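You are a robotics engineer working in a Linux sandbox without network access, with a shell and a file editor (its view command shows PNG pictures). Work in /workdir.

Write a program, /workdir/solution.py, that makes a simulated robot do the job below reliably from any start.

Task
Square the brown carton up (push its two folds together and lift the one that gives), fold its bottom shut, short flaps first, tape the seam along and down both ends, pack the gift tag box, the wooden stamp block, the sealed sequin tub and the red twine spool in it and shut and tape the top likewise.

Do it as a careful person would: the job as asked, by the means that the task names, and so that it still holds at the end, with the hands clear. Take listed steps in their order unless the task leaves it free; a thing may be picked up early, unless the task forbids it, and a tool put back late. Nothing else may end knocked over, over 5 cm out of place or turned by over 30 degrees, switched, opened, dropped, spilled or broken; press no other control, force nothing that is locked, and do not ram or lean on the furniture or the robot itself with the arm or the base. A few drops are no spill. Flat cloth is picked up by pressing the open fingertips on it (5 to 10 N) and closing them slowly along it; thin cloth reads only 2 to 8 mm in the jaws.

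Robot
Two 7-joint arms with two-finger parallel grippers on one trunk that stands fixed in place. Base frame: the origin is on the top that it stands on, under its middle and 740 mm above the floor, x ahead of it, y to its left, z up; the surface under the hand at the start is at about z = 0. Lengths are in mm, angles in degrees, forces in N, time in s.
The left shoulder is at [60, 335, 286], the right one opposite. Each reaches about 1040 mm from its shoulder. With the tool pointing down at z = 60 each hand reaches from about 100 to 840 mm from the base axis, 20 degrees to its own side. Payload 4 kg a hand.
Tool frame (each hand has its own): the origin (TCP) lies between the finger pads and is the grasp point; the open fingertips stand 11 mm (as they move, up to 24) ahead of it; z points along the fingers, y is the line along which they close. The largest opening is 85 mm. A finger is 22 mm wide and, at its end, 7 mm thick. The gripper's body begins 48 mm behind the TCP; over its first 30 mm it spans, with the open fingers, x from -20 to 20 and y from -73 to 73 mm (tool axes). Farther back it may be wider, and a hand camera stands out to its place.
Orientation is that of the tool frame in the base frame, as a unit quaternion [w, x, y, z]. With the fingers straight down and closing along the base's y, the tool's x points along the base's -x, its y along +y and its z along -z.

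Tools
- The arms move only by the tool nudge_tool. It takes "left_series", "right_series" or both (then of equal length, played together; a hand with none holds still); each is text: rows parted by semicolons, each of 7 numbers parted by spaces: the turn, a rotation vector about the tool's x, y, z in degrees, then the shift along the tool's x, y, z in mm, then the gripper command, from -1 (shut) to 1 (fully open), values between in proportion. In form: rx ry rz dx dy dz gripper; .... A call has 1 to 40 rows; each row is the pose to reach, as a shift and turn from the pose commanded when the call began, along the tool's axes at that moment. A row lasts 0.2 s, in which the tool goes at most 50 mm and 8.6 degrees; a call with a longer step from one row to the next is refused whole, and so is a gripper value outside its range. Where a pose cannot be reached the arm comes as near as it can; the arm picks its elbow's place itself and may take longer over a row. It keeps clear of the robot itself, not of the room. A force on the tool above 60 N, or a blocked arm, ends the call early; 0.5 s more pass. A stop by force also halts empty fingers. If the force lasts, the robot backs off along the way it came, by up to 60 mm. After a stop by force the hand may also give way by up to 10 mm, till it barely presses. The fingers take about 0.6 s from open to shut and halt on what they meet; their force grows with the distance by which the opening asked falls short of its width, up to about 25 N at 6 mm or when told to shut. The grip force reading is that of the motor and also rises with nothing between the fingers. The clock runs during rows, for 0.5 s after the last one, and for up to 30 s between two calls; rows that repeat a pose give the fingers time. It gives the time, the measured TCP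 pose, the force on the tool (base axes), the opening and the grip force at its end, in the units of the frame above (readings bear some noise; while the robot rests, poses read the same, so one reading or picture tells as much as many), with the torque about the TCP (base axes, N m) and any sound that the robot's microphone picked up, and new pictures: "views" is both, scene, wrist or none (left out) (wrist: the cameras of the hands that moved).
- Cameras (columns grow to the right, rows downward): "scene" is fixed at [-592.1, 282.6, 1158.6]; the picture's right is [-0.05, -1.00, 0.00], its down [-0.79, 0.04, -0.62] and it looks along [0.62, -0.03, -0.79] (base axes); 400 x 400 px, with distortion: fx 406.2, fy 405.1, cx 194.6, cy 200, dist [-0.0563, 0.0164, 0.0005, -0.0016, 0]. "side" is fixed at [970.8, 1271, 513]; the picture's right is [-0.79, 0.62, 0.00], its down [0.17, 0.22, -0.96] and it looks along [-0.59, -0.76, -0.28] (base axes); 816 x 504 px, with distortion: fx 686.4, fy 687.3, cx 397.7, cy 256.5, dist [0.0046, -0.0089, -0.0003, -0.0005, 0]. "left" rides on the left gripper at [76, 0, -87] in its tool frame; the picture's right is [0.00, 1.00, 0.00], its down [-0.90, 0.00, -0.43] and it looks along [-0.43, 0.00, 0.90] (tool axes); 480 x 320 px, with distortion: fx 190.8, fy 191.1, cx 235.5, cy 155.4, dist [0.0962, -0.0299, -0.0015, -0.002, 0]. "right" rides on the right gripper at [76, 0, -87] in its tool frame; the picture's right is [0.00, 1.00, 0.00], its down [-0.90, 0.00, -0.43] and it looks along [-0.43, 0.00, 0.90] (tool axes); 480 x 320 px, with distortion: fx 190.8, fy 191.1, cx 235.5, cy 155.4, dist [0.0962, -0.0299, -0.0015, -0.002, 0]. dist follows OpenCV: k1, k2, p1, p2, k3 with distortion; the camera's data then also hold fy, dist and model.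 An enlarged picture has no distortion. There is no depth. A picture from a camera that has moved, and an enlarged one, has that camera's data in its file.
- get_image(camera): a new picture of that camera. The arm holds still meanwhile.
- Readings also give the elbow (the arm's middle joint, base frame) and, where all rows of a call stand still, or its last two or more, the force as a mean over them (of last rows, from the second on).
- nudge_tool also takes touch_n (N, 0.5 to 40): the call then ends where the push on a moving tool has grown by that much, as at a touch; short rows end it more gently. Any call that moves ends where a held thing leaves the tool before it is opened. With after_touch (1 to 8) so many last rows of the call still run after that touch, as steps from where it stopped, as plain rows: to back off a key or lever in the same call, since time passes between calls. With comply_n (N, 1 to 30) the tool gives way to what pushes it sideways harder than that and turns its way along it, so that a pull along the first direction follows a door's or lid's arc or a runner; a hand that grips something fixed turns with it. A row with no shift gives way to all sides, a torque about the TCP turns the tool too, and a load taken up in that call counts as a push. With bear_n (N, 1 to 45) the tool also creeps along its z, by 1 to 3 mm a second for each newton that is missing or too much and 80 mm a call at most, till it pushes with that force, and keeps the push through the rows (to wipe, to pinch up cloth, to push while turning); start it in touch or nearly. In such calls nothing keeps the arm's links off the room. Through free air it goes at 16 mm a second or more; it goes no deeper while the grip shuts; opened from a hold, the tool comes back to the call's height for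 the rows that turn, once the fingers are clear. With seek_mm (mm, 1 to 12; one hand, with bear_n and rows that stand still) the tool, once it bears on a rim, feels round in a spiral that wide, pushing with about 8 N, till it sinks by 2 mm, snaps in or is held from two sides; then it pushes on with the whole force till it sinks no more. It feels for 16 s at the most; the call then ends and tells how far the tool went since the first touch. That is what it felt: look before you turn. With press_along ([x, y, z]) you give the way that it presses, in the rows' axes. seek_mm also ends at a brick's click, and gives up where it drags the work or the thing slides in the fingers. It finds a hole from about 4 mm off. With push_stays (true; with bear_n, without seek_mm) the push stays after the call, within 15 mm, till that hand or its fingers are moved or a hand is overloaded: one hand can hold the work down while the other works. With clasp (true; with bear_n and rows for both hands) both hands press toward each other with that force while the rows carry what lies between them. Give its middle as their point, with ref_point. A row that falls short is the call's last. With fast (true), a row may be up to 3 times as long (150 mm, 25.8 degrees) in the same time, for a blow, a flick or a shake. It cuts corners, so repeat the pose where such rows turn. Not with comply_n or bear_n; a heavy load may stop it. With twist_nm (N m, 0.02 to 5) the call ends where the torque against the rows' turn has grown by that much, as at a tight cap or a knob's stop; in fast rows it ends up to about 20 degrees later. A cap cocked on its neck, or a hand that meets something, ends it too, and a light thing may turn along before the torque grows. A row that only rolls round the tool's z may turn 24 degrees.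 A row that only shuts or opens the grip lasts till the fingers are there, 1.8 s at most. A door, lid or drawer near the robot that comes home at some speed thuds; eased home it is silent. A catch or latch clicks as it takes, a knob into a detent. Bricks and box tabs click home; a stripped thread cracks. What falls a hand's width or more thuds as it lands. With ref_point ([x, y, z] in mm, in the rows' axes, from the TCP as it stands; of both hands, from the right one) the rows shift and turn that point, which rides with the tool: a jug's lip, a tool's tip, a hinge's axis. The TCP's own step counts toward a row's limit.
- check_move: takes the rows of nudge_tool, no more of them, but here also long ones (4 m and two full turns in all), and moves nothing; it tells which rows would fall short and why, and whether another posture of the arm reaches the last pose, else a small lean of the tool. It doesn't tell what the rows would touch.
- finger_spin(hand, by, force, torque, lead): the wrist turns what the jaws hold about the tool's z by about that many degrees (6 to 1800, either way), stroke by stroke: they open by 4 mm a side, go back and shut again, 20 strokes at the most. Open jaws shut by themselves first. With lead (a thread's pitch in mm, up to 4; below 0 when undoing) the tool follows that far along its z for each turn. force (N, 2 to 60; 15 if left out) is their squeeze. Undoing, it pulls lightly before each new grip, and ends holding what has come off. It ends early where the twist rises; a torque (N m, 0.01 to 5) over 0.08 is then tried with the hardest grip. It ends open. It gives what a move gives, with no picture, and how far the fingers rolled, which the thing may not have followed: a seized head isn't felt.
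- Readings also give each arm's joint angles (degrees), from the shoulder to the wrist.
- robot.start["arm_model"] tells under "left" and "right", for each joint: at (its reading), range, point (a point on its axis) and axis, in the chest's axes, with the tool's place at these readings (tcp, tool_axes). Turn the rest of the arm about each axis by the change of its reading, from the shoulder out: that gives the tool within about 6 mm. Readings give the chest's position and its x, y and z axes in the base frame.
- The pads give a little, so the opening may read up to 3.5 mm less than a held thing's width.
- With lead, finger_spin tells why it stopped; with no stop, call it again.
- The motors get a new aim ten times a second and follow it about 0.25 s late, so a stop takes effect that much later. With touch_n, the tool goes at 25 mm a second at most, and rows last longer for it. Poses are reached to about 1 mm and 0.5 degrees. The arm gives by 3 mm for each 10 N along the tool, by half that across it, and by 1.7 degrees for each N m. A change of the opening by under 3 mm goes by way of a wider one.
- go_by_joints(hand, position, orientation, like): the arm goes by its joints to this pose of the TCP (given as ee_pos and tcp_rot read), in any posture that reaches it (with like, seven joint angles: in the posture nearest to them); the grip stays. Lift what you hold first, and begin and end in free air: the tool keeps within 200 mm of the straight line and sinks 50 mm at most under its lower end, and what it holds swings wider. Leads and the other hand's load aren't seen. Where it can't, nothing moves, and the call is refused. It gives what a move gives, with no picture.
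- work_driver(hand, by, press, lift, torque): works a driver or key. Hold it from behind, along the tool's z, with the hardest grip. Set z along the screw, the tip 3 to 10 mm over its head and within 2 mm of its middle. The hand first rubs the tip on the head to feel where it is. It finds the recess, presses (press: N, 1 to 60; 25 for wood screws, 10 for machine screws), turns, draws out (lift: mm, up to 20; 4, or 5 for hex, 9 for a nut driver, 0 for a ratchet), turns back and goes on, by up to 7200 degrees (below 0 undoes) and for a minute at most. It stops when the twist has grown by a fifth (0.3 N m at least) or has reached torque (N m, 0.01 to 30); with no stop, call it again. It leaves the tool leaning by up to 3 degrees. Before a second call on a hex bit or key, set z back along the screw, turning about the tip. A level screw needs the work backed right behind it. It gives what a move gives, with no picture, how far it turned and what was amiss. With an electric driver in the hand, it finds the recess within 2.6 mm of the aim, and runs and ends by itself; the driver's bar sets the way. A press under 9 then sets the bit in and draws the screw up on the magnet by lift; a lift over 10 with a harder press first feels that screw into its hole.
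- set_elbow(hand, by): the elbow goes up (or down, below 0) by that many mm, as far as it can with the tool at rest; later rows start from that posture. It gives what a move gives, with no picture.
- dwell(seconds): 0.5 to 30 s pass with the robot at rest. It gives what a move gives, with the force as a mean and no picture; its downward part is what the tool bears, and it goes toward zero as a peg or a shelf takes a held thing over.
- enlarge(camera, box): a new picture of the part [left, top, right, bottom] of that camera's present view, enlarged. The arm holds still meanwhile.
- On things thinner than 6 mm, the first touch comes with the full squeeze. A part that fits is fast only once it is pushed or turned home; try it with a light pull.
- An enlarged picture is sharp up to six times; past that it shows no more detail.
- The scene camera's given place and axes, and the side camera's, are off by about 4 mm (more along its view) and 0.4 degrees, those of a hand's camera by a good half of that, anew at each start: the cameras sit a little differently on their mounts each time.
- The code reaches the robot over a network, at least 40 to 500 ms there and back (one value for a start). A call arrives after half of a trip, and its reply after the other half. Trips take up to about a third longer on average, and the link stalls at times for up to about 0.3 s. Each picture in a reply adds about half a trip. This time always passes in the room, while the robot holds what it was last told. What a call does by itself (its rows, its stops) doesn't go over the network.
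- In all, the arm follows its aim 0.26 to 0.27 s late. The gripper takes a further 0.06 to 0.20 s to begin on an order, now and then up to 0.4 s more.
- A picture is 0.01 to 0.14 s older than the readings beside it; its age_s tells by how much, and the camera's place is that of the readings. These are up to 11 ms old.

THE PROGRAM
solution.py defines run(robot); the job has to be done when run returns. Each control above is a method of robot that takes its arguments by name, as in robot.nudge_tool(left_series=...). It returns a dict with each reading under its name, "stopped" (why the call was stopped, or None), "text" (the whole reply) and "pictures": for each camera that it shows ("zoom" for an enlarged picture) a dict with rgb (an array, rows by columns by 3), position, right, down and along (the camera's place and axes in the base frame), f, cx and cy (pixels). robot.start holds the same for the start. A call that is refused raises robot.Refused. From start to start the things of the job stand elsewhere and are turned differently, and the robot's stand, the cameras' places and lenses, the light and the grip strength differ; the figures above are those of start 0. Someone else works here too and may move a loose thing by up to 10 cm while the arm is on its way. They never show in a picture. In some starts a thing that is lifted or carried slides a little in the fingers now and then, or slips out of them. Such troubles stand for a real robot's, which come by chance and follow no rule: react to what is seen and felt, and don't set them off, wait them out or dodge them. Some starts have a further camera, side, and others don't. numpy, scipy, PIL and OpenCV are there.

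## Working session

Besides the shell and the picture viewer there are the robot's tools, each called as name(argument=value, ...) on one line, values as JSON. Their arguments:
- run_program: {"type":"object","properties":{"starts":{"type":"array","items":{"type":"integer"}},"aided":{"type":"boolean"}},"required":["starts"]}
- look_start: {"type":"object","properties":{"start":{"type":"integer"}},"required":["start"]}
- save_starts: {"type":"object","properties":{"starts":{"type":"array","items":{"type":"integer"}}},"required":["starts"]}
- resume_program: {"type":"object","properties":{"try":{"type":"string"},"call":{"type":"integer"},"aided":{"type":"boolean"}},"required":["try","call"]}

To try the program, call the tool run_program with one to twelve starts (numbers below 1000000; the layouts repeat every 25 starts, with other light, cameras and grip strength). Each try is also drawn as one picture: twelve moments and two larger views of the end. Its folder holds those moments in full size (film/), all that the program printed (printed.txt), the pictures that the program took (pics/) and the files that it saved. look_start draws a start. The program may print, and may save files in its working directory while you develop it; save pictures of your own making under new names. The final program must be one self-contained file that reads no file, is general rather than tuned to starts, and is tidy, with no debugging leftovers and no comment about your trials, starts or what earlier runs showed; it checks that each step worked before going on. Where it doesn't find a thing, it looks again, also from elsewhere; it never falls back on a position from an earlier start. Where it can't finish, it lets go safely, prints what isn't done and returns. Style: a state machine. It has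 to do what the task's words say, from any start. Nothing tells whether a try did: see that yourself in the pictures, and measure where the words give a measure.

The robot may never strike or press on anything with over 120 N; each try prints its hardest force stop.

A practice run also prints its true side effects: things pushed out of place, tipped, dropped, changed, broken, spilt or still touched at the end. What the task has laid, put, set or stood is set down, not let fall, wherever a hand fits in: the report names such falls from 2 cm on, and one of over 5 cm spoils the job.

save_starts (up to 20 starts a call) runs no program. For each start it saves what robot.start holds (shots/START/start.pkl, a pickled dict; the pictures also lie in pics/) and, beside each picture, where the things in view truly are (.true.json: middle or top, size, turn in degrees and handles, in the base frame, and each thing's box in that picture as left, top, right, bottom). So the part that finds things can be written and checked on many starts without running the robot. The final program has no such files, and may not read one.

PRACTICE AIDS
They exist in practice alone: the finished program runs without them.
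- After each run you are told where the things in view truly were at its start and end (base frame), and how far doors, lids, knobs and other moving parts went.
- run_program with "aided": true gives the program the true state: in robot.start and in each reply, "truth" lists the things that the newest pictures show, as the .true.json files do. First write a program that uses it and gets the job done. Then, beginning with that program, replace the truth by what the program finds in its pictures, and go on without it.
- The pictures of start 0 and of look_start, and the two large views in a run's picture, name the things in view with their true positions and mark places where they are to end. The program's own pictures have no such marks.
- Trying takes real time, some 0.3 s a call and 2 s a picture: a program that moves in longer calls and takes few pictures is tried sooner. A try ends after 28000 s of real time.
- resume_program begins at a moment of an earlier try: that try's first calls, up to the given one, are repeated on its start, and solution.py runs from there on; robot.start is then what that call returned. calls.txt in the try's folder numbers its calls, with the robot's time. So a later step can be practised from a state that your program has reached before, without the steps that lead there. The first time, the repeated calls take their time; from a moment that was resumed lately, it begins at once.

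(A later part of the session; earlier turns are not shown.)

```bash
cd /workdir; cat src/e_vision.py src/f_moves.py
```

```text
# ---------------------------------------------------------------------------------------------- seeing
# A thing is found by laying the outline of its model over the edges in a picture. A model is a list of convex
# parts, back to front, each with its colour and its corners in the thing's own frame.

# Hue and saturation. 'bare' is whatever is not wood, and 'line' stands for a thin dark line.
COLOURS = {'card': (60, .33), 'print': (60, .16), 'wood': (63, .24), 'tape': (57, .6), 'teal': (-151, .5),
           'pink': (-2, .3), 'red': (25, .7), 'bare': (60, .2)}


class Sight:
    """A picture freed of distortion and colour cast."""

    def __init__(self, picture):
        self.position = vec(*picture['position'])
        self.axes = vec(picture['right'], picture['down'], picture['along']).T
        self.focal, self.centre = vec(picture['f'], picture.get('fy', picture['f'])), vec(picture['cx'], picture['cy'])
        rgb = picture['rgb'].astype(np.float32)
        if picture.get('dist') is not None:
            lens = np.r_[np.c_[np.diag(self.focal), self.centre], [UP]]
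            maps = cv2.initUndistortRectifyMap(lens, vec(*picture['dist']), None, lens, rgb.shape[1::-1], cv2.CV_32FC1)
            rgb = cv2.remap(rgb, *maps, cv2.INTER_LINEAR, borderMode=cv2.BORDER_REPLICATE)
        pixels = rgb[::4, ::4].reshape(-1, 3)
        pixels = pixels[(pixels.mean(1) > pixels.mean() * .8) & (pixels.max(1) < 252)]
        spread = np.ptp(pixels, axis=1) / pixels.mean(1)
        self.rgb = rgb / np.median(pixels[spread < np.percentile(spread, 15) + .1], 0)
        red, green, blue = np.moveaxis(cv2.GaussianBlur(self.rgb, (0, 0), .6), 2, 0)
        self.light = (red + green + blue) / 3
        self.chroma = np.dstack([red - green, (red + green) / 2 - blue]) / (self.light[..., None] + .12)
        black = ((self.light < .42) & (norm(self.chroma, axis=2) < .13)).astype(np.uint8)
        black = cv2.morphologyEx(black, cv2.MORPH_OPEN, np.ones((7, 7)))
        self.clear = 1 - cv2.dilate(black, np.ones((9, 9))).astype(np.float32)     # not hidden by the robot

    def pixels(self, points):
        local = (points - self.position) @ self.axes
        return self.centre + self.focal * local[..., :2] / np.maximum(local[..., 2:], 1)

    def on_level(self, pixels, height):
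        rays = np.c_[(pixels - self.centre) / self.focal, np.ones(len(pixels))] @ self.axes.T
        return self.position + rays * (height - self.position[2]) / rays[:, 2:]

    def tint(self, colour):
        """How much of that colour each pixel has, from 0 to 1."""
        if colour == 'line':
            around = cv2.morphologyEx(self.light, cv2.MORPH_CLOSE, np.ones((7, 7)))
            plain = cv2.dilate(norm(self.chroma, axis=2), np.ones((3, 3))) < .15
            return np.clip((1 - self.light / (around + 1e-3)) * 5, 0, 1) * plain
        hue, saturation = COLOURS[colour]
        along, across = self.chroma @ heading(hue)[:2], np.abs(self.chroma @ heading(hue + 90)[:2])
        share = np.clip((along - 1.5 * across) / saturation, 0, 1).astype(np.float32)
        return 1 - share if colour == 'bare' else share

    def edges(self, colour, blur):
        """For each pixel, the step out of that colour across and down, and the strength of a line."""
        soft = cv2.GaussianBlur(self.tint(colour), (0, 0), blur)
        down, across = np.gradient(soft * -2.5 * math.hypot(blur, 1))
        ridge = (soft - cv2.GaussianBlur(soft, (0, 0), 2 * blur + 2)) * math.hypot(blur, 1.5)
        layers = (0 * soft, 0 * soft, ridge) if colour == 'line' else (across, down, 0 * soft)
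        return np.dstack(layers) * self.clear[..., None]

    @staticmethod
    def sample(image, pixels):
        """The image at a table of pixels; 0 outside it."""
        return cv2.remap(image, np.clip(pixels, -9, 9e3).astype(np.float32), None, cv2.INTER_LINEAR)

    def share(self, colour, points):
        """The mean tint at those of the points that are in view, or None if few are."""
        pixels = self.pixels(points)[None]
        clear = self.sample(self.clear, pixels) > .9
        return self.sample(self.tint(colour), pixels)[clear].mean() if clear.mean() > .5 else None


class Outline:
    """Points along the edges that a model shows from the camera's place."""

    def __init__(self, sight, parts, spot, spacing):
        corners = [spot.place(points) for _, points in parts]
        pixels = [sight.pixels(points).astype(np.float32) for points in corners]
        hulls = [cv2.convexHull(points, returnPoints=False)[:, 0] for points in pixels]
        starts, rows = np.cumsum([0] + [len(points) for points in corners]), []
        for part, (points, ring) in enumerate(zip(pixels, hulls)):
            for a, b in zip(ring, np.roll(ring, -1)):
                span = points[b] - points[a]
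                count = min(40, round(norm(span) / spacing + .2))
                rows += [(part, starts[part] + a, starts[part] + b, (i + .5) / count, *unit((span[1], -span[0])))
                         for i in range(count)]
        rows = vec(*rows).reshape(-1, 6)
        self.ends, self.along, self.normals = rows[:, 1:3].astype(int), rows[:, 3:4], rows[:, 4:]
        owner, colours = rows[:, 0].astype(int), np.array([colour for colour, _ in parts])
        outside = sight.pixels(self.points(parts, spot)) + 1.5 * self.normals
        shown = np.ones(len(rows), bool)
        for part, (points, ring) in enumerate(zip(pixels, hulls)):
            spans = np.roll(points[ring], -1, 0) - points[ring]
            inside = ((outside[:, None] - points[ring]) * spans[:, ::-1] * [1, -1]).sum(2).max(1) < 0
            shown &= ~(inside & (owner != part) & ((owner < part) | (colours[owner] == colours[part])))
        self.ends, self.along, self.normals = self.ends[shown], self.along[shown], self.normals[shown]
        self.colours = colours[owner[shown]]

    def points(self, parts, spot):
        corners = spot.place(np.concatenate([points for _, points in parts]))
        return corners[self.ends[:, 0]] * (1 - self.along) + corners[self.ends[:, 1]] * self.along

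    def strength(self, edges, pixels):
        """How well the picture's edges agree with the outline's points when these lie at a table of pixels."""
        strength = np.zeros(pixels.shape[:2], np.float32)
        for colour, image in edges.items():
            own = self.colours == colour
            if own.any():
                weights = np.c_[self.normals[own], np.ones(own.sum())].astype(np.float32)
                strength[:, own] = np.einsum('ijk,jk->ij', Sight.sample(image, pixels[:, own]), weights)
        return strength


def search(sight, parts, guess, reach, turn, blur=2.5):
    """The likeliest places of a model within so many mm and degrees of a guess."""
    edges = {colour: sight.edges(colour, blur) for colour in {colour for colour, _ in parts}}
    corners = np.concatenate([points for _, points in parts])
    step = max(1.3 * blur * norm(guess.place(corners.mean(0)) - sight.position) / sight.focal[0], reach / 55)
    grid = np.array(list(itertools.product(*[np.arange(-int(reach / step), int(reach / step) + 1) * step] * 2, [0])))
    grid = grid[norm(grid, axis=1) <= reach]
    turns = math.ceil(math.radians(turn) * norm(corners[:, :2], axis=1).max() / step / 1.5)
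    found = []
    for yaw in guess.yaw + np.linspace(-turn, turn, 2 * min(turns, 30) + 1):
        spot = Spot(guess.centre, yaw)
        outline = Outline(sight, parts, spot, 4 * blur)
        strength = outline.strength(edges, sight.pixels(outline.points(parts, spot) + grid[:, None]))
        scores = strength.sum(1) * (1 - .15 * norm(grid, axis=1) / reach)
        found.append((scores.max(), Spot(guess.centre + grid[scores.argmax()], yaw)))
    places = []
    for _, spot in sorted(found, key=lambda entry: -entry[0]):
        if not any(spot.near(other, 3 * step, 15) for other in places):
            places.append(spot)
    return places[:3]


class Match:
    """A model drawn onto the edges near a first place. Its shape may change by about the slack of each value."""

    def __init__(self, sight, model, spot, shape=(), slack=()):
        edges = {colour: sight.edges(colour, 1) for colour in {colour for colour, _ in model(*shape)}}
        values = first = vec(*spot.centre[:2], spot.yaw, *shape)
        prior = np.diag(1 / vec(40, 40, 20, *slack) ** 2)

        def pixels(values):
            return sight.pixels(outline.points(model(*values[3:]), Spot(values[:2], values[2])))

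        for window in (7, 5, 4, 3, 2, 2):
            outline = Outline(sight, model(*values[3:]), Spot(values[:2], values[2]), 4)
            now, offsets = pixels(values), np.arange(-2 * window, 2 * window + .1, .25)
            strength = outline.strength(edges, now + offsets[:, None, None] * outline.normals)
            best = (strength * np.exp(-(offsets[:, None] / window) ** 2 / 3)).argmax(0)
            near = strength * (np.abs(offsets[:, None] - offsets[best]) < 1.6)
            misses = offsets[near.argmax(0)]
            weights = np.clip(near.max(0) * 5 - 1, 0, 1) / (1 + (2 * misses / window) ** 2) ** 2
            rates = np.array([((pixels(values + change) - now) * outline.normals).sum(1) / .1
                              for change in np.eye(len(values)) * .1])
            known = (rates * weights) @ rates.T / 4 + prior
            values = values + np.linalg.solve(known, (rates * weights) @ misses / 4 + prior @ (first - values))
        agree = (np.abs(misses) < 1.8) & (near.max(0) > .25)
        self.spot, self.shape, self.count = Spot(values[:2], values[2]), values[3:], agree.sum()
        self.share = self.count / max((sight.sample(sight.clear, now[None]) > .9).sum(), 1)
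        self.doubt = np.sqrt(np.diag(np.linalg.inv(known)))


def match(sight, model, guess, reach=130, turn=36, shape=(), slack=(), share=.6, doubt=2.0, blur=2.5):
    """The best match of a model that is good enough: that share of its edges is seen, and they fix its place."""
    matches = [Match(sight, model, spot, shape, slack) for spot in search(sight, model(*shape), guess, reach, turn, blur)]
    matches = [found for found in matches if found.share >= share and found.doubt[:2].max() < doubt]
    return max(matches, key=lambda found: found.count * found.share, default=None)


def box(xs, ys, zs):
    return vec(*itertools.product(xs, ys, zs))


def drum(x, y, radius, *zs):
    return vec(*[vec(x, y, z) + heading(angle) * radius for z in zs for angle in range(0, 360, 20)])


def bench_model():
    return [('bare', box((-900, 0), (-700, 0), [0]))]


def leaflet_model():
    """The drawings on the leaflet's board."""
    def carton(low, high):
        return (-45, high), (-15, high + 21), (45, high), (45, low), (15, low - 22), (-45, low)

    rows = ([((-44, 238), (40, 205), (40, 146), (-44, 178)), carton(169, 241), carton(181, 241), carton(185, 240)],
            [carton(48, 97), carton(57, 87), carton(57, 87), ((-44, 97), (46, 97), (46, 32), (-44, 32))])
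    return [('print', vec(*[(148 - 100 * column - x, LEAFLET[1][1] - up * cos(LEAFLET_SLOPE), up * sin(LEAFLET_SLOPE))
                            for x, up in drawing])) for row in rows for column, drawing in enumerate(row)]


def flat_model():
    return [('card', box(*FLAT, (1, 8)))]


def tray_model():
    corners = [vec(x * (TRAY[0][1] - 13), y * (TRAY[1][1] - 13), TRAY_RIM - 3) for x in (1, -1) for y in (1, -1)]
    return [('line', np.concatenate([corner + drum(0, 0, 12, 0)[::3] for corner in corners]))]


def gun_model():
    return [('teal', box((-53, 74), (-10.5, 10.5), (15, 43))), ('tape', drum(133, 27, 53, 5, 53)),
            ('teal', drum(133, 27, 37, 55))]


def item_model(item, base=TRAY_FLOOR):
    length, width, height = item.size
    if item.colour == 'red':
        return [('red', drum(0, 0, width / 2 - 2, base + 3, base + height)), ('card', drum(0, 0, width / 2, base + height))]
    if item.round:
        return [(item.colour, drum(0, 0, width / 2, base, base + height))]
    return [(item.colour, box((-length / 2, length / 2), (-width / 2, width / 2), (base, base + height)))]


def carton_model(stance, rolled=0.0, left=0.0, right=0.0, front=0.0, back=0.0, middle=None):
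    """The carton in that stance and rolled on by an angle, with its upper flaps folded in by these angles."""
    def flap(hinge, inward, half, angle):
        edge, outer = hinge + FLAP * (inward * sin(angle) + UP * cos(angle)), 2 * (UP * sin(angle) - inward * cos(angle))
        return vec(*[end + np.cross(UP, inward) * by + outer * face
                     for end in (hinge, edge) for by in (-half, half) for face in (1, -1)])

    low = -OPEN_END if stance in ('tube', 'bottom up') else -LID
    parts = [box((-HALF_LENGTH - 1, HALF_LENGTH + 1), (-HALF_WIDTH - 1, HALF_WIDTH + 1), (low, LID))]
    for side, short, long in ((1, left, front), (-1, right, back)):
        parts += [flap(vec(side * (HALF_LENGTH - 1), 0, SHORT_HINGE), vec(-side, 0, 0), SHORT_WALL / 2 - 2, short),
                  flap(vec(0, side * (HALF_WIDTH - 1), LONG_HINGE), vec(0, -side, 0), LONG_WALL / 2, long)]
    turn = rot((1, 0, 0), rolled - 90 * (stance in ('tube', 'on its side')))
    return [('card', part @ turn.T + UP * (middle or STANCES[stance][0])) for part in parts]
# ---------------------------------------------------------------------------------------------- poses for each step

STATION = Spot((314, 280), 45)          # where both arms reach all sides of the carton
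HANDOVER = Spot((170, -180), -90)       # where both arms can take the tape gun
EASY_REACH = 520
# Where each hand waits, first choice first: bearing and distance from its shoulder, and height.
RESTS = {'left': ((18, 480, 320), (55, 420, 400), (100, 350, 400)),
         'right': ((83, 410, 320), (62, 300, 400), (20, 300, 400), (-45, 300, 400), (-80, 350, 400))}
FOLD_PAST = 140                         # card springs back, so each crease is folded further than it is to stay
SHORT_FLAP_PAST = {'bottom up': 138, 'upright': 117}
BITE = 7                                # how far the hands press in on the folds
SPIN = 140                              # the hands' spin that rolls the carton by a quarter turn
TAIL = 48                               # how far the tape goes down each end wall
# Postures of the left arm from which the whole stroke of the tape gun can be made.
STROKE_POSTURES = vec([-1, -72, -50, 125, -28, 66, -164], [-10, -80, -40, 125, -37, 74, -150],
                      [-20, -88, -30, 125, -43, 85, -138])
STROKE_ELBOW = 606                      # the height of its elbow that leads on from the middle of the stroke


def view_from(target, distance, side, lean=0):
    """The pose from which the hand's camera looks down on target, past the open fingers, from that side."""
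    orientation = leaning(heading(side), lean)
    camera = target + distance * (UP * cos(lean + 11) + heading(side) * sin(lean + 11))
    return camera - orientation @ HAND_CAMERA, orientation, OPEN


def grip_pose(spot, point, turn, opening):
    """The fingertips straight down at a point of a thing that is slid along the bench."""
    return fingertips_at(spot.at(*point), leaning(heading(spot.yaw + turn), 0), opening)


def fold_poses(flat, opened, tipped, slid, bite=0.0):
    """Both hands at the folds of a carton that is opened, tipped up on its middle crease and slid by so much."""
    crease = flat.at(slid - LONG_WALL / 2, z=2)
    left = crease + LONG_WALL * (flat.x * cos(tipped) + UP * sin(tipped))
    right = crease + SHORT_WALL * (-flat.x * cos(opened - tipped) + UP * sin(opened - tipped))
    poses = []
    for fold, out, lean in ((left, flat.x, np.interp(opened, [45, 120], [0, 30])), (right, -flat.x, tipped * .4)):
        orientation = leaning(out, lean, camera=flat.x)
        across = out * cos(lean) - UP * sin(lean)
        overlap = np.interp(fold[2], [2, 12, 110], [-22 * sin(lean), 0, 8])
        poses.append(fingertips_at(fold + across * 11 - out * bite + orientation[:, 2] * overlap, orientation, 42))
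    return poses


def clasp_poses(carton, height, spin, gap=0.0):
    """Both hands' fingertips on the middles of the end walls, each hand spun about its own axis."""
    return [fingertips_at(carton.at(side * (HALF_LENGTH + 1 + gap), z=height),
                          leaning(carton.x * side, 35) @ rot(UP, -side * spin), normal=carton.x * side)
            for side in (1, -1)]


def on_flap(hinge, inward, angle, radius):
    """A point on the outside of a flap that is folded in by that angle, and the flap's normal."""
    normal = UP * sin(angle) - inward * cos(angle)
    return hinge + radius * (inward * sin(angle) + UP * cos(angle)) + 2 * normal, normal


def flap_pose(hinge, inward, angle, radius, orientation):
    point, normal = on_flap(hinge, inward, angle, radius)
    return fingertips_at(point, orientation, normal=normal)


def short_flap_poses(carton, middle, side, spin, last):
    """One hand folding the short flap at its own end past level, as it springs back."""
    hinge, out = carton.at(side * HALF_LENGTH, 0, middle + SHORT_HINGE), carton.x * side
    orientation = leaning(out, 30) @ rot(UP, spin)
    return [flap_pose(hinge, -out, angle, 52, orientation) for angle in sweep(-22, last)]


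def astride_pose(carton, middle, height):
    """The left hand's open fingertips over the ends of both short flaps, leaving room for the back flap."""
    return fingertips_at(carton.at(0, 33, middle + SHORT_HINGE + height), leaning(-carton.y, 8, camera=carton.y), OPEN)


def long_flap_poses(carton, middle, side, x, orientation, first, last):
    """One hand folding the front (side 1) or the back (side -1) long flap."""
    hinge = carton.at(x, side * HALF_WIDTH, middle + LONG_HINGE)
    return [flap_pose(hinge, -side * carton.y, angle, 54, orientation) for angle in sweep(first, last)]


def edge_poses(carton, middle, x, orientation):
    """The ends of the shut fingers on the back flap's edge, drawing it in. Their weight keeps the carton in place."""
    hinge = carton.at(x, -HALF_WIDTH, middle + LONG_HINGE)
    return [fingertips_at(hinge + FLAP * (carton.y * sin(angle) + UP * cos(angle)), orientation)
            for angle in sweep(0, 42, 4)]


def seam_pose(carton, height, opening):
    """The right hand's fingertips either side of the seam, near the end that the tape gun comes to last."""
    orientation = leaning(heading(carton.yaw - 110), 20, camera=heading(carton.yaw - 150))
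    return fingertips_at(carton.at(48, 0, height + 5.5), orientation, opening)


def aside_pose(carton, height):
    """The right hand's fingertips on the back flap, out of the tape gun's way."""
    return fingertips_at(carton.at(48, -56, height), leaning(-carton.y, 25), normal=UP)


def gun_grip_pose(gun):
    return gun.place(GUN_GRIP[0]) + UP * GUN_HEIGHT, gun.axes @ GUN_GRIP[1]


def gun_lifts(gun):
    """Ways up from the bench for the hand with the gun: straight, or first out from under what stands over it."""
    grip = gun_grip_pose(gun)
    return [[shifted(grip, gun.x * x + gun.y * y + UP * z) for x, y, z in ((0, 0, 0), (0, 0, 15), (*out, 25), (*out, 160))]
            for out in ((0, 0), (0, -30), (-50, 0), (-30, -50), (0, 30))]


def roller_pose(carton, x, z, lean, tilt):
    """The hand's pose with the gun's roller there over the seam, its handle leaning forward and tilted back."""
    gun = rot(carton.x, tilt) @ axes(carton.y, -UP * cos(lean) - carton.x * sin(lean))
    return carton.at(x, 0, z) + gun @ (GUN_GRIP[0] - ROLLER), gun @ GUN_GRIP[1]


def stroke_poses(carton, lid, tilt):
    """The first half of the tape gun's stroke: up the near end wall and along the seam."""
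    wall, top = HALF_LENGTH + ROLLER_RADIUS, lid + ROLLER_RADIUS
    points = ((-wall - 30, lid, -30), (-wall, lid - TAIL, -30), (-wall, top, -24), (-104, top, -19), (-85, top, -15),
              (-65, top, -10), (0, top, 0))
    return [roller_pose(carton, *point, tilt) for point in points]


def packing_poses(carton, item):
    """The hand's way with an item: over the carton, down its middle, over the item's place and down on it."""
    orientation = leaning(carton.x * np.sign(item.lean), abs(item.lean))
    rest = FLOOR + item.support + item.hold
    heights = OPEN_END + LID + item.hold + 30, 80 + item.hold, rest + 20, rest
    places = item.place * .6, item.place * .6, item.place, item.place
    return [(carton.at(x, 0, z), orientation) for x, z in zip(places, heights)]


class Floor:
    """Finds room on the bench, and ways along it, for the things that are slid about."""

    def __init__(self, bench, leaflet, bases):
        self.bench, self.leaflet = bench, leaflet.outline(*LEAFLET)
        self.left_base = bases[0]
        self.posts = [disc(centre, 52) for centre in (*bases, vec(0, 0))]

    def room(self, outline, others=(), overhang=0):
        """The gap that an outline keeps to the leaflet, the robot's feet, the bench's edges and the others."""
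        inside = self.bench.local(np.c_[outline, np.zeros(len(outline))])[:, :2]
        edges = min(overhang - inside.max(), (inside - [BENCH[0][0], BENCH[1][0]]).min())
        if edges < -20:
            return edges
        return min(edges, *[apart(outline, other) for other in (self.leaflet, *self.posts, *others)])

    def flat_place(self):
        """Where the flat carton has room to open."""
        def worth(spot):
            away = .03 * norm(spot.centre - STATION.centre) + .3 * abs(spot.yaw - STATION.yaw)
            return min(self.room(spot.outline(*FLAT), overhang=30), 14) - away

        return max((STATION.moved(x, y, turn) for x in (0, 20, *range(120, 211, 15)) for y in range(0, 101, 4)
                    for turn in (0, 4, -4, 8, -8)), key=worth)

    def nearest_free(self, shape, home, others):
        """The place nearest to home that keeps clear of the others and within reach of the left arm."""
        def cost(spot):
            stretch = max(0, norm(spot.centre - self.left_base) - EASY_REACH)
            return norm(spot.centre - home.centre) + 2.5 * abs(spot.yaw - home.yaw) + stretch

        shifts = range(-440, 441, 20)
        spots = [Spot(home.centre + self.bench.x * x + self.bench.y * y, home.yaw + turn)
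                 for x in shifts for y in shifts for turn in (0, 15, -15, 30, -30, 45, -45)]
        enough, best = min(10, self.room(home.outline(*shape), overhang=25)), (-math.inf, None)
        for spot in sorted(spots, key=cost):
            room = self.room(spot.outline(*shape), others, overhang=25)
            if room >= enough:
                return spot
            if room > best[0] + 2:
                best = room, spot
        return best[1]

    def way(self, shape, start, goal, others):
        """Places that lead smoothly from start to goal, past the leaflet and the others."""
        others = [self.leaflet, *others]
        needs = [min(14, *[apart(end.outline(*shape), other) for end in (start, goal)]) for other in others]
        aside, count = heading(bearing(goal.centre - start.centre) + 90), int(norm(goal.centre - start.centre) / 50) + 2
        costs, ways, last = np.zeros(1), [[start]], start.outline(*shape)[None]
        for share in np.arange(1, count + 1) / count:
            straight = start.toward(goal, share)
            spots = [goal] if share == 1 else [Spot(straight.centre + aside * by, straight.yaw + turn)
                                               for by in range(-150, 151, 10) for turn in range(-30, 31, 10)]
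            outlines = np.array([spot.outline(*shape) for spot in spots])
            lack = [sum(max(0, need - apart(outline, other)) for other, need in zip(others, needs))
                    for outline in outlines]
            totals = costs + ((outlines[:, None] - last) ** 2).sum((2, 3)) / 2000
            ways = [ways[before] + [spot] for before, spot in zip(totals.argmin(1), spots)]
            costs, last = totals.min(1) + lack, outlines
        return ways[0]

    def parking(self, tray, flat):
        """Where the tray is out of the way of all that is done with the carton."""
        flat_place = self.flat_place()
        core = (FLAT[0][0] + 15, FLAT[0][1]), (FLAT[1][0] + 15, FLAT[1][1] - 15)
        work = [hull(np.r_[flat.outline(*core), flat_place.outline(*core)]), flat_place.outline(*FLAT),
                flat_place.outline((0, 150), (-130, 130)), flat_place.outline((0, 190), (-30, 30)),
                STATION.outline((-150, 150), (-90, 140))]
        return self.nearest_free(TRAY, tray, work)
```

```bash
cd /workdir; sed -n 1,330p src/g_job.py
```

```text
# ---------------------------------------------------------------------------------------------- the job

class Job:
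    """The state machine. Each state is a method that returns the name of the next one."""

    TRIES = 4

    def __init__(self, robot):
        self.rig = Rig(robot)
        self.left, self.right = self.rig.left, self.rig.right
        self.bench = self.leaflet = self.floor = None
        self.carton = self.tray = self.tray_home = self.gun = self.gun_home = self.gun_rest = None
        self.items = {}
        self.stance, self.tilt, self.eased = 'flat', 0, 0.0
        self.done = []

    def run(self, state='survey'):
        failures = {}
        while state:
            try:
                state = self.enter(state)
            except Trouble as trouble:
                failures[state] = failures.get(state, 0) + 1
                print(f'{state}: {trouble}')
                self.let_go()
                if failures[state] >= self.TRIES:
                    print('Given up. Done:', self.done)
                    return

    def enter(self, state):
        return getattr(self, state)()

    # ------------------------------------------------------------------ looking

    def furnish(self):
        """Tells the planner where things were last seen."""
        scenery = self.rig.scenery = {}
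        if self.bench:
            scenery['room'] = room_solids(self.bench)
        if self.leaflet:
            scenery['leaflet'] = leaflet_solids(self.leaflet)
        if self.carton and self.stance in STANCES:
            scenery['carton'] = carton_solids(self.carton, self.stance)
        if self.gun:
            scenery['gun'] = gun_solids(self.gun)
        for item in ITEMS:
            if item.name in self.items:
                scenery[item.name] = item_solids(item, self.items[item.name])

    def look(self, what, views, find):
        """Looks for a thing, view after view. A view is a hand, what it aims at and a choice of poses for it."""
        rig = self.rig
        for hand, target, poses in views:
            number = rig.best(hand, [[pose] for pose in poses], enough=30, least=5, ignoring=('other arm',))
            if number is None:
                continue
            position, orientation, _ = pose = poses[number]
            try:
                self.make_room(hand, [pose], sight=Rod(target, position + orientation @ HAND_CAMERA, 70, 'sight'))
                rig.travel(hand, [pose])
            except Trouble as trouble:
                print(f'looking for the {what}: {trouble}')
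                continue
            found = find(rig.picture(hand.name))
            if found:
                return found
        raise Trouble(f'cannot find the {what}')

    def views_of(self, target, distance, hand=None, side=None):
        """Views down on target, the nearer free hand's first; then from other sides and from farther off."""
        hands = [hand] if hand else [hand for hand in (self.left, self.right) if hand.load is None]
        hands.sort(key=lambda hand: norm(hand.chain.base - target))
        views = []
        for (turn, more), hand in itertools.product(((0, 0), (90, 80), (-90, 140)), hands):
            first, home = bearing(hand.pose[1][:, 0]) if side is None else side, bearing(hand.chain.base - target)
            poses = [view_from(target, distance + more, first + turn + by) for by in (0, 45, -45, 90, -90, 135, -135, 180)]
            views.append((hand, target, poses + [view_from(target, distance + more, home + turn / 3, lean) for lean in (15, 30)]))
        return views

    def look_at_flat(self):
        self.carton = self.look('flat carton', self.views_of(self.carton.at(-60), 380),
                                lambda view: find_flat(view, self.carton))
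        return self.carton

    def look_at_carton(self, shut=False):
        middle, _, top = STANCES[self.stance]
        target = self.carton.at(z=middle + LID if shut else top)
        self.carton = self.look('carton', self.views_of(target, 290),
                                lambda view: find_carton(view, self.carton, self.stance, shut))
        self.furnish()
        return self.carton

    def look_at_tray(self):
        self.tray, self.items = self.look('tray', self.views_of(self.tray.centre, 380),
                                          lambda view: find_tray(view, self.tray))
        self.furnish()
        return self.tray

    def look_at_gun(self, hand):
        grip, middle = (*gun_grip_pose(self.gun), 52), self.gun.at(100)
        views = [(hand, middle, [shifted(grip, UP * height - self.gun.x * back) for back in (30, 70, 110)])
                 for height in (190, 270)]
        self.gun = self.look('tape gun', views + self.views_of(middle, 400, hand), lambda view: find_gun(view, self.gun))
        self.furnish()
        return self.gun

    # ------------------------------------------------------------------ small moves

    def rest(self, hand, later=()):
        """Takes the hand to the first of its waiting places where it has room, turning it no more than need be."""
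        orientations = [leaning(heading(side), 0) for side in range(0, 360, 45)]
        orientations.sort(key=lambda orientation: norm(turn_between(hand.pose[1], orientation)))
        choices = [[(hand.chain.base + heading(side) * distance + UP * height, orientation)]
                   for side, distance, height in RESTS[hand.name] for orientation in orientations]
        number = self.rig.best(hand, choices, enough=35, least=10, later=later)
        if number is not None:
            self.rig.travel(hand, choices[number], later=later)
        return number is not None

    def make_room(self, hand, poses, ignoring=(), sight=None, **options):
        """Takes the other arm out of the way of this hand's poses, and out of its sight, unless it is so."""
        rig, other = self.rig, self.rig.other(hand)
        alone, together = (rig.rate(hand, poses, (*ignoring, *more), **options) for more in (['other arm'], []))
        cramped = alone and (not together or together[0][1] < min(alone[0][1] - 2, 35))
        if cramped or sight and other.chain.gaps(other.q, other.shape(), [sight])[0].min() < 0:
            for q, _ in alone[:12:3]:
                later = [hand.chain.swept(q, poses, hand.shape())] + [sight] * bool(sight)
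                if self.rest(other, later):
                    return

    def reach(self, hand, poses, **options):
        """Takes the hand to the first of the poses, with the other arm out of their way."""
        self.make_room(hand, poses, **options)
        self.rig.travel(hand, poses, **options)

    def rise(self, hand, by):
        self.rig.go(hand, shifted(hand.pose, UP * by))

    def feel_bench(self, hand, pose):
        """Lowers the fingertips to the bench under the pose, and leaves them just over it."""
        self.rig.go(hand, shifted(pose, UP * 8))
        if not self.rig.go(hand, shifted(pose, UP * -14), touch_n=2):
            raise Trouble('the fingertips do not meet the bench')
        self.rig.go(hand, shifted(hand.measured, UP * 1.5))

    def press(self, hand, direction, force, stiffness):
        """Shifts the hand along direction till it pushes with about that force. Gives the shift."""
        total = 0.0
        for _ in range(6):
            missing = force + hand.force @ direction
            if abs(missing) < .2 * force:
                return total
            step = np.clip(missing / stiffness, -6, 6)
            pose = shifted(hand.pose, direction * step)
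            self.rig.go(hand, pose, pose, pose, mm=3)
            total += step
        if -hand.force @ direction < .5 * force:
            raise Trouble(f'the {hand.name} hand meets nothing to press on')
        return total

    def hold_down(self, hand, force):
        """Leaves the hand pressing down with that force while the other one works."""
        self.rig.go(hand, *[hand.pose] * 8, bear_n=force, press_along=(-UP @ hand.pose[1]).tolist(), push_stays=True)
        if hand.force[2] < .6 * force:
            raise Trouble(f'the {hand.name} hand has no hold on the carton')

    def reach_to_slide(self, hands, way, grips, ignoring):
        """Takes a hand over one of the grips on a thing. Gives it and its poses along as much of the way as it can go."""
        for count, hand in itertools.product(range(len(way), 1, -2), hands):
            choices = []
            for grip in grips:
                poses = [grip_pose(spot, *grip) for spot in way[:count]]
                choices.append([shifted(poses[0], UP * 110), *poses, shifted(poses[-1], UP * 110)])
            number = self.rig.best(hand, choices, enough=12, least=4, ignoring=('other arm', *ignoring))
            if number is not None:
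                self.reach(hand, choices[number], ignoring=ignoring)
                return hand, choices[number][1:-1]
        raise Trouble('no hand can slide it')

    def drag(self, hands, way, height, offsets):
        """Slides the carton along the way, pressing on it at that height and at one of the offsets along it."""
        rig = self.rig
        grips = [((x, 0, height), turn, OPEN) for x, turn in itertools.product(offsets, (0, -45, -90, 45, 180, 135))]
        hand, poses = self.reach_to_slide(hands, way, grips, ('carton',))
        rig.go(hand, shifted(poses[0], UP * 12))
        if not rig.go(hand, shifted(poses[0], UP * -8), touch_n=6):
            raise Trouble('the fingertips do not meet the carton')
        rig.go(hand, *[hand.pose] * 4, bear_n=10)
        sunk = UP * (hand.pose[0][2] - poses[0][0][2])
        rig.go(hand, *[shifted(pose, sunk) for pose in poses[1:]], mm=15, deg=3, bear_n=10)
        self.rise(hand, 110)
        self.carton = way[len(poses) - 1]
        self.furnish()

    def slide_tray(self, goal):
        """Pinches the tray's rim and slides the tray to goal."""
        rig, hand, tray = self.rig, self.left, self.tray
        carton = self.carton.outline(*(FLAT if self.stance == 'flat' else STANDING))
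        way = self.floor.way(TRAY, tray, goal, [carton, *self.floor.posts])
        pull = unit(tray.local(goal.centre) + 1e-6)
        half_x, half_y = TRAY[0][1] - 2, TRAY[1][1] - 2
        rim = [(side * half_x, y, 90) for side in (1, -1) for y in np.linspace(-110, 110, 9)]
        rim += [(x, side * half_y, 0) for side in (1, -1) for x in np.linspace(-70, 70, 5)]
        rim.sort(key=lambda point: abs(point[0] * pull[1] - point[1] * pull[0]) - .2 * (point[:2] @ pull[:2]))
        solids = [solid for name in self.items for solid in rig.scenery[name]]
        grips = [((x, y, TRAY_FLOOR + 2.5), turn + flip, 24) for x, y, turn in rim for flip in (0, 180)]
        grips = [grip for grip in grips if hand_room(grip_pose(tray, *grip), 24, solids) > 3]
        _, poses = self.reach_to_slide([hand], way, grips, tuple(self.items))
        goal = way[len(poses) - 1]
        rig.go(hand, shifted(poses[0], UP * 70))
        if rig.go(hand, poses[0], touch_n=8) and hand.pose[0][2] > poses[0][0][2] + 3:
            raise Trouble('the fingers land on something beside the rim')
        rig.grip(hand, SHUT)
        rig.go(hand, *[pose[:2] for pose in poses[1:]], mm=12, deg=3)
        rig.grip(hand, 24)
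        self.rise(hand, 110)
        self.tray = goal
        self.items = {name: Spot(goal.place(tray.local(spot.centre)), spot.yaw + goal.yaw - tray.yaw)
                      for name, spot in self.items.items()}
        self.furnish()

    def lift_gun(self, hand):
        rig, gun = self.rig, self.gun
        grip = gun_grip_pose(gun)
        self.reach(hand, [(grip[0] + UP * 110, grip[1], 52), grip, shifted(grip, UP * 160)], ignoring=('gun',))
        rig.go(hand, shifted(grip, UP * 50))
        rig.go(hand, grip, touch_n=8)
        rig.grip(hand, SHUT)
        if abs(hand.width - HANDLE) > 5:
            rig.grip(hand, 52)
            raise Trouble('the handle is not in the fingers')
        hand.load, hand.weight, self.gun = GUN_IN_HAND, GUN_WEIGHT, None
        self.gun_home = self.gun_home or gun
        self.furnish()
        rig.go(hand, *rig.choose(hand, gun_lifts(gun), enough=15, least=-30, like=hand.q)[1:], mm=15)

    def lay_gun(self, hand, spot):
        rig = self.rig
        ways = [way[::-1] for way in gun_lifts(spot)]
        *down, grip = rig.choose(hand, ways, enough=15, least=-30, ignoring=('other arm',))
        self.reach(hand, down)
        rig.go(hand, *down[1:], mm=20)
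        rig.go(hand, shifted(grip, UP * -6), touch_n=5)
        hand.load, hand.weight, self.gun = None, 0.0, spot
        rig.grip(hand, 52)
        rig.go(hand, shifted(grip, UP * 110))
        self.furnish()

    def let_go(self):
        for hand in (self.left, self.right):
            try:
                self.rise(hand, 60)
            except Trouble as trouble:
                print(trouble)

    # ------------------------------------------------------------------ states: getting ready

    def survey(self):
        self.rise(self.left, 380 - self.left.pose[0][2])
        self.bench, self.leaflet, self.carton, self.tray, self.items = self.look(
            'things on the bench', self.views_of(vec(230, 170, 0), 520, self.left, 135), find_layout)
        self.floor = Floor(self.bench, self.leaflet, [self.left.chain.base, self.right.chain.base])
        self.furnish()
        return 'seek_gun' if apart(STATION.outline(*STANDING), self.floor.leaflet) > 5 else 'ease_leaflet'

    def ease_leaflet(self):
        """Eases the near end of the leaflet back by the finger's width or two that the carton needs."""
        rig, hand, leaflet = self.rig, self.left, self.leaflet
        by = min(12 - apart(STATION.outline(*STANDING), self.floor.leaflet), 36 - self.eased)
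        if by < 3:
            return 'seek_gun'
        clear, pushed = [grip_pose(leaflet, (185, LEAFLET[1][1] + y, 22), 90, SHUT) for y in (20, -15 - by)]
        self.reach(hand, [shifted(clear, UP * 150), clear, pushed], ignoring=('leaflet',))
        rig.go(hand, clear)
        if rig.go(hand, shifted(pushed, leaflet.y * 11), touch_n=12):
            print('The leaflet does not slide.')
        self.eased += by
        rig.go(hand, clear, shifted(clear, UP * 150))
        return 'survey'

    def seek_gun(self):
        """Searches the rest of the bench for the tape gun, with whichever hand can look there."""
        places = (-1020, -150), (-1050, -450), (-650, -150), (-150, -450)
        views = [view for place in places for view in self.views_of(self.bench.at(*place), 420)[:2]]
        self.gun = self.look('tape gun', views, lambda view: find_gun(view, None))
        self.furnish()
        return 'clear_tray'

    def clear_tray(self):
        """Slides the tray out of the way of the work, until it is seen to be."""
        tray = self.look_at_tray()
        self.tray_home = self.tray_home or tray
        goal = self.floor.parking(tray, self.carton)
        if goal.near(tray, 25, 8):
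            return 'place_flat'
        self.slide_tray(goal)
        return 'clear_tray'

    def place_flat(self):
        """Slides the flat carton to where there is room to open it, until it is seen to be there."""
        flat, goal = self.look_at_flat(), self.floor.flat_place()
        if flat.near(goal, 18, 4) and apart(flat.outline(*FLAT), self.floor.leaflet) > 5:
            return 'square_up'
        way = self.floor.way(FLAT, flat, goal, [self.tray.outline(*TRAY)])
        self.drag((self.right, self.left), way, 8, (-60, -160, 20))
        return 'place_flat'

    # ------------------------------------------------------------------ states: the carton

    def square_up(self):
        """Pushes the folds together, lifts the one that gives and folds the carton past square, as it springs back."""
        rig, left, right, flat = self.rig, self.left, self.right, self.carton
        slide = np.clip(flat.local(STATION.at(x=55))[0], -135, 0)
        route = [(0, 0, 0), (40, 0, 0), (58, 20, .2 * slide), (90, 38, .4 * slide), (FOLD_PAST, FOLD_PAST - 88, slide)]
        lowering = [fold_poses(flat, 116, tipped, slide)[0] for tipped in sweep(34, 1, 3)]
        outline_poses = [fold_poses(flat, *stage) for stage in route]
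        for hand, side, poses in zip((left, right), (1, -1), zip(*outline_poses)):
            ahead = [*poses, *lowering[-1:] * (hand is left)]
            rig.travel(hand, [shifted(poses[0], flat.x * side * 14 + UP * 130), *ahead], ignoring=('other arm',))
        start = outline_poses[0]
        for hand, side, pose in zip((left, right), (1, -1), start):
            self.feel_bench(hand, shifted(pose, flat.x * side * 14))
        rig.go(left, shifted(left.pose, flat.x * -14), mm=6)
        if not rig.go(right, shifted(right.pose, flat.x * 40), touch_n=6):
            raise Trouble('the fingertips do not meet the fold')
        low = right.pose
        rig.go(right, *[low] * 10, shifted(low, UP * 54), mm=3, bear_n=33, press_along=(flat.x @ low[1]).tolist())
        flat = flat.moved(x=BITE)

        def follow(*corners):
```

```bash
cd /workdir; sed -n 331,640p src/g_job.py
```

```text
            stages = np.concatenate([np.linspace(a, b, int(np.abs(np.subtract(b, a)).max() / 4) + 2)[1:]
                                     for a, b in zip(corners, corners[1:])])
            rig.move(dict(zip((left, right), zip(*[fold_poses(flat, *stage, BITE) for stage in stages]))))

        follow((22, 0, 0), route[1])
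        if -right.force @ flat.x > 24:
            raise Trouble('the fold did not give')
        follow(*route[1:])
        if -right.force @ flat.x < 5:
            raise Trouble('the carton has slipped from between the hands')
        rig.wait(6)
        follow(route[-1], (116, 36, slide))
        lowering = [shifted(pose, flat.x * BITE) for pose in lowering]
        rig.move({left: lowering, right: steps(right.pose, shifted(right.pose, flat.x * -50), len(lowering))})
        rig.go(left, shifted(left.pose, flat.x * 25 + UP * 15), shifted(left.pose, flat.x * 60 + UP * 180), mm=25)
        self.carton, self.stance = flat.moved(x=slide), 'tube'
        self.furnish()
        return 'roll'

    def roll(self):
        """Lifts the carton between the fingertips and turns it a quarter turn about its length by spinning both hands."""
        rig, hands = self.rig, (self.left, self.right)
        carton = self.look_at_carton(self.stance == 'bottom up')
        after = {'tube': 'bottom up', 'bottom up': 'on its side', 'on its side': 'upright'}[self.stance]
        low, high, down = STANCES[self.stance][0], 168, STANCES[after][0]
        plans = []
        for index, hand in enumerate(hands):
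            def plan(first, index=index):
                def poses(gap):
                    stops = [(carton, low + 110, first, 30), (carton, low, first, 18), (carton, low, first, gap),
                             (carton, high, first, gap), (STATION, high, first, gap)]
                    stops += [(STATION, high, spin, gap) for spin in sweep(first, first + SPIN, 8)[1:]]
                    stops += [(STATION, down + by, first + SPIN, apart_by)
                              for by, apart_by in ((15, gap), (-3, gap), (-3, 20), (110, 40))]
                    return [clasp_poses(*stop)[index] for stop in stops]
                return poses

            windows = [plan(first) for first in (-40, -25, -55, -70)]
            number = rig.best(hand, [window(0) for window in windows], ignoring=('carton', 'other arm'))
            if number is None:
                raise Trouble(f'the {hand.name} hand cannot roll the carton there')
            rig.travel(hand, windows[number](0), ignoring=('carton', 'other arm'))
            plans.append(windows[number])

        def play(first, last, gap, **options):
            rig.move({hand: plan(gap)[first:last] for hand, plan in zip(hands, plans)}, **options)

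        def squeeze():
            return (self.left.force - self.right.force) @ carton.x / 2

        play(1, 2, 0)
        gap = -1.0
        for _ in range(5):
            play(2, 3, gap, mm=5)
            if squeeze() > 6.5:
                break
            gap -= min(3.0, (8 - squeeze()) / 2)
        else:
            raise Trouble('the hands find no hold on the carton')
        print('gap', gap, squeeze())
        play(3, -4, gap, mm=15)
        print('squeeze', squeeze())
        play(-4, -3, gap, mm=15)
        play(-3, -1, gap, mm=5)
        play(-1, None, gap)
        self.carton, self.stance = STATION, after
        self.furnish()
        return {'bottom up': 'fold_short', 'on its side': 'roll', 'upright': 'pack'}[after]

    def fold_short(self):
        """Folds both short flaps in at once, so that the carton stays where it is."""
        rig, hands = self.rig, (self.left, self.right)
        carton, middle = self.look_at_carton(), STANCES[self.stance][0]
        paths = {}
        for hand, side in zip(hands, (1, -1)):
            choices = [short_flap_poses(carton, middle, side, spin, SHORT_FLAP_PAST[self.stance]) for spin in (0, 45, -45, 90, -90)]
            choices = [[shifted(poses[0], UP * 70), *poses] for poses in choices]
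            paths[hand] = rig.choose(hand, choices, ignoring=('carton', 'other arm'))
            rig.travel(hand, paths[hand], ignoring=('carton', 'other arm'))
        rig.move(paths, mm=20)
        if min(hand.force[2] for hand in hands) < 1.2:
            raise Trouble('a short flap is not under the fingers')
        snap('short')
        rig.wait(7)
        rig.move({hand: [shifted(hand.pose, UP * 50 + carton.x * side * 15), shifted(hand.pose, UP * 120 + carton.x * side * 90)]
                  for hand, side in zip(hands, (1, -1))}, mm=20)
        return 'fold_long'

    def fold_long(self):
        """The left hand holds the short flaps down till the right has folded a long flap over them; then the other."""
        rig, left, right = self.rig, self.left, self.right
        carton, middle = self.look_at_carton(), STANCES[self.stance][0]
        above, astride = astride_pose(carton, middle, 105), astride_pose(carton, middle, -10)
        rig.travel(left, [above, astride], ignoring=('carton',))
        rig.go(left, astride_pose(carton, middle, 45))
        rig.go(left, astride, mm=10)
        snap('astride')

        choices = []
        for x, lean, camera in itertools.product((-55, -75), (-115, -150), (-90, 90)):
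            orientation = leaning(heading(carton.yaw + lean), 16, camera=heading(carton.yaw + camera))
            edge = edge_poses(carton, middle, x, orientation)
            choices.append([shifted(edge[0], UP * 40), *edge, *long_flap_poses(carton, middle, -1, x, orientation, 55, 68)])
        poses = rig.choose(right, choices, ignoring=('carton',), enough=12)
        rig.travel(right, poses, ignoring=('carton', 'other arm'))
        edge, over = poses[1:-4], poses[-4:]
        rig.go(right, shifted(edge[0], UP * 10))
        if not rig.go(right, shifted(edge[0], UP * -10), touch_n=3):
            raise Trouble('the fingertips miss the edge of the back flap')
        sink = right.pose[0][2] - edge[0][0][2] + -self.press(right, -UP, 12, 2.5)
        print('sink', sink)
        for a, b in ((0, 4), (4, 8), (8, 20)):
            rig.go(right, *[shifted(pose, UP * sink) for pose in edge[a:b]], mm=4)
            snap('back')
        rig.go(right, *over, mm=6)
        snap('back')
        self.rise(left, 115)
        x = carton.local(right.pose[0] + right.pose[1][:, 2] * tip_reach(SHUT))[0]
        rig.go(right, *long_flap_poses(carton, middle, -1, x, right.pose[1], 70, 92))
        self.press(right, -UP, 12, 2)
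        snap('back')

        front = long_flap_poses(carton, middle, 1, -5, leaning(carton.x, 25), -26, 92)
        rig.travel(left, [shifted(front[0], UP * 55), *front], ignoring=('carton', 'other arm'))
        rig.go(left, *front, mm=20)
        self.press(left, -UP, 8, 2)
        snap('front')
        rig.wait(5)
        rig.move({hand: [shifted(hand.pose, UP * 30 + carton.y * side * 25),
                         shifted(hand.pose, UP * 100 + (carton.x * 50 + carton.y * 25) * side)]
                  for hand, side in ((left, 1), (right, -1))}, mm=20)
        return 'take_gun'

    def take_gun(self):
        """The left hand takes the tape gun up; the right one brings it over if it lies too far off."""
        if norm(self.gun.centre - self.left.chain.base) > 680:
            return 'bring_gun'
        self.gun_rest = self.look_at_gun(self.left)
        self.lift_gun(self.left)
        return 'hold_seam'

    def bring_gun(self):
        others = [STATION.outline((-170, 170), (-130, 150)), self.tray.outline(*TRAY)]
        self.look_at_gun(self.right)
        self.lift_gun(self.right)
        self.lay_gun(self.right, self.floor.nearest_free(GUN, HANDOVER, others))
        return 'take_gun'

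    def hold_seam(self):
        """The left hand brings the gun to the carton, and the right one presses both long flaps down."""
        rig, hand = self.rig, self.right
        carton, lid = self.look_at_carton(shut=True), STANCES[self.stance][0] + LID
        strokes = [stroke_poses(carton, lid, tilt) for tilt in range(9)]
        self.tilt = rig.best(self.left, strokes, enough=9, least=0, ignoring=('carton', 'other arm'), like=STROKE_POSTURES)
        if self.tilt is None:
            raise Trouble('the tape gun cannot be run over the carton there')
        stroke = strokes[self.tilt]
        print('tilt', self.tilt)
        self.reach(self.left, stroke, ignoring=('carton',), like=STROKE_POSTURES)
        poses = [seam_pose(carton, lid + 100, OPEN), seam_pose(carton, lid, 30), aside_pose(carton, lid + 25),
                 aside_pose(carton, lid)]
        later = [self.left.chain.swept(self.left.q, stroke[:-1], self.left.shape())]
        rig.travel(hand, poses, ignoring=('carton', 'other arm'), later=later)
        rig.go(hand, seam_pose(carton, lid + 55, OPEN))
        rig.go(hand, *[seam_pose(carton, lid + height, opening)
                       for height, opening in zip(np.linspace(50, -4, 12), np.linspace(OPEN, 34, 12))])
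        self.hold_down(hand, 24)
        return 'tape'

    def tape(self):
        """Runs the gun up one end wall, along the seam and down the other end wall, and cuts the tape."""
        rig, left, right, carton = self.rig, self.left, self.right, self.carton
        lid = STANCES[self.stance][0] + LID
        wall, top = HALF_LENGTH + ROLLER_RADIUS, lid + ROLLER_RADIUS

        def roller(*points, **options):
            return rig.go(left, *[roller_pose(carton, *point, self.tilt) for point in points], **options)

        rig.heard.clear()
        roller((-wall - 14, lid - TAIL, -30))
        if not roller((-wall + 16, lid - TAIL, -30), touch_n=3):
            raise Trouble('the roller does not meet the carton')
        near = (left.pose[0] - roller_pose(carton, 0, lid - TAIL, -30, self.tilt)[0]) @ carton.x
        touch = near
        near += self.press(left, carton.x, 8, .8)
        print('wall', touch, near)
        roller((near, lid - 5, -30), (near, top, -26), (near + 9, top, -22), mm=5, deg=2)
        top -= self.press(left, -UP, 10, 3.5)
        roller((-65, top, -10), mm=5, deg=2)
        print('top', top - lid, rig.heard)

        rig.go(right, shifted(right.measured, UP * 25), (*aside_pose(carton, lid + 25)[:2], right.opening))
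        rig.grip(right, SHUT)
        rig.go(right, aside_pose(carton, lid - 6), mm=8)
        self.hold_down(right, 24)

        far = near + 2 * wall - 6
        roller((0, top, 0), mm=8, deg=3)
        rig.elbow_to(left, STROKE_ELBOW)
        roller((50, top, 10), (far - 14, top, 40), mm=8, deg=3)
        roller((far - 3, top, 45), (far, lid, 48), (far - 3, lid - 8, 48), mm=4, deg=3)
        far -= 3
        far -= self.press(left, -carton.x, 9, .9)
        print('far', far, rig.heard)
        roller((far, lid - TAIL, 48), mm=5)
        print(rig.heard)
        roller((far + 3, lid - TAIL, 32), deg=3)
        print(rig.heard)
        roller((far + 45, lid - 35, 35), (far + 70, lid + 50, 35), mm=20)
        print(rig.heard)
        snap('taped')
        rig.go(right, shifted(right.pose, UP * 25), shifted(right.pose, UP * 80 - carton.x * 70))
        self.done.append('bottom' if self.stance == 'bottom up' else 'top')
        return 'put_gun_down'

    def put_gun_down(self):
        self.lay_gun(self.left, self.gun_rest)
        return 'return_gun' if 'top' in self.done else 'roll'

    # ------------------------------------------------------------------ states: packing and tidying

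    def pack(self):
        """Takes the next thing from the tray and sets it down in the carton."""
        rig, hand = self.rig, self.left
        item = next((item for item in ITEMS if item.name not in self.done), None)
        if item is None:
            return 'fold_short'
        inside = packing_poses(self.look_at_carton(), item)
        spot = self.items[item.name]
        spot = self.items[item.name] = self.look(item.name, self.views_of(spot.at(z=item.size[2]), 260, hand),
                                                 lambda view: find_item(view, item, spot))
        self.furnish()
        opening, ignoring = item.size[1] + 22, ('carton', *self.items)
        others = [solid for name in ignoring if name != item.name for solid in rig.scenery[name]]
        period = 30 if item.round else 90 if item.size[0] == item.size[1] else 180
        sides = sorted(spot.yaw + np.arange(0, 360, period),
                       key=lambda side: abs(wrap(side - bearing(inside[0][1][:, 0]))))
        picks = [(spot.at(z=TRAY_FLOOR + item.hold), leaning(heading(side), abs(item.lean)), opening) for side in sides]
        picks.sort(key=lambda pick: -min(5, hand_room(pick, opening, others)))
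        above, pick = rig.choose(hand, [[shifted(pick, UP * 110), pick] for pick in picks], ignoring=tuple(self.items))
        self.reach(hand, [above, pick], ignoring=tuple(self.items))
        seen = find_item(rig.picture(hand.name), item, spot)
        if not seen or not seen.near(spot, 6):
            self.items[item.name] = seen or spot
            raise Trouble(f'the {item.name} is no longer where it was')
        rig.go(hand, shifted(pick, UP * 55))
        if rig.go(hand, pick, touch_n=6):
            raise Trouble(f'the fingers land on something beside the {item.name}')
        rig.grip(hand, SHUT)
        print('width', hand.width)
        if abs(hand.width - item.size[1]) > 6:
            rig.grip(hand, opening)
            raise Trouble(f'the {item.name} is not in the fingers')
        hand.load = item.in_hand()
        del self.items[item.name]
        self.furnish()
        rig.go(hand, above[:2], mm=25)
        self.reach(hand, inside, ignoring=('carton',), shape=hand_balls(item.size[1]))
        rig.go(hand, *inside[1:3], mm=15)
        touched = rig.go(hand, shifted(inside[3], UP * -8), touch_n=4)
        print('set', touched, hand.measured[0][2] - inside[3][0][2])
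        hand.load = None
        rig.grip(hand, item.size[1] + 12)
        rig.go(hand, shifted(hand.pose, UP * 45), *inside[1::-1], mm=25)
        self.done.append(item.name)
        return 'pack'

    def return_gun(self):
        """The right hand takes the tape gun home if it brought it over."""
        if not self.gun.near(self.gun_home, 120):
            self.look_at_gun(self.right)
            self.lift_gun(self.right)
            self.lay_gun(self.right, self.gun_home)
        return 'make_way'

    def make_way(self):
        """Slides the finished carton off the tray's own place, until it is seen to be."""
        carton = self.look_at_carton(shut=True)
        tray = self.tray.outline(*TRAY)
        goal = self.floor.nearest_free(STANDING, carton, [hull(np.r_[tray, self.tray_home.outline(*TRAY)])])
        if goal.near(carton, 8, 8):
            return 'return_tray'
        way = self.floor.way(STANDING, carton, goal, [tray, *self.floor.posts])
        self.drag((self.left, self.right), way, 2 * LID + 3, (0, 40, -40))
        return 'make_way'

    def return_tray(self):
        if self.look_at_tray().near(self.tray_home, 15, 8):
            return 'finish'
        self.slide_tray(self.tray_home)
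        return 'return_tray'

    def finish(self):
        self.rest(self.left)
        self.rest(self.right)
        print('The carton is packed, shut and taped.')


def run(robot):
    Job(robot).run()
```

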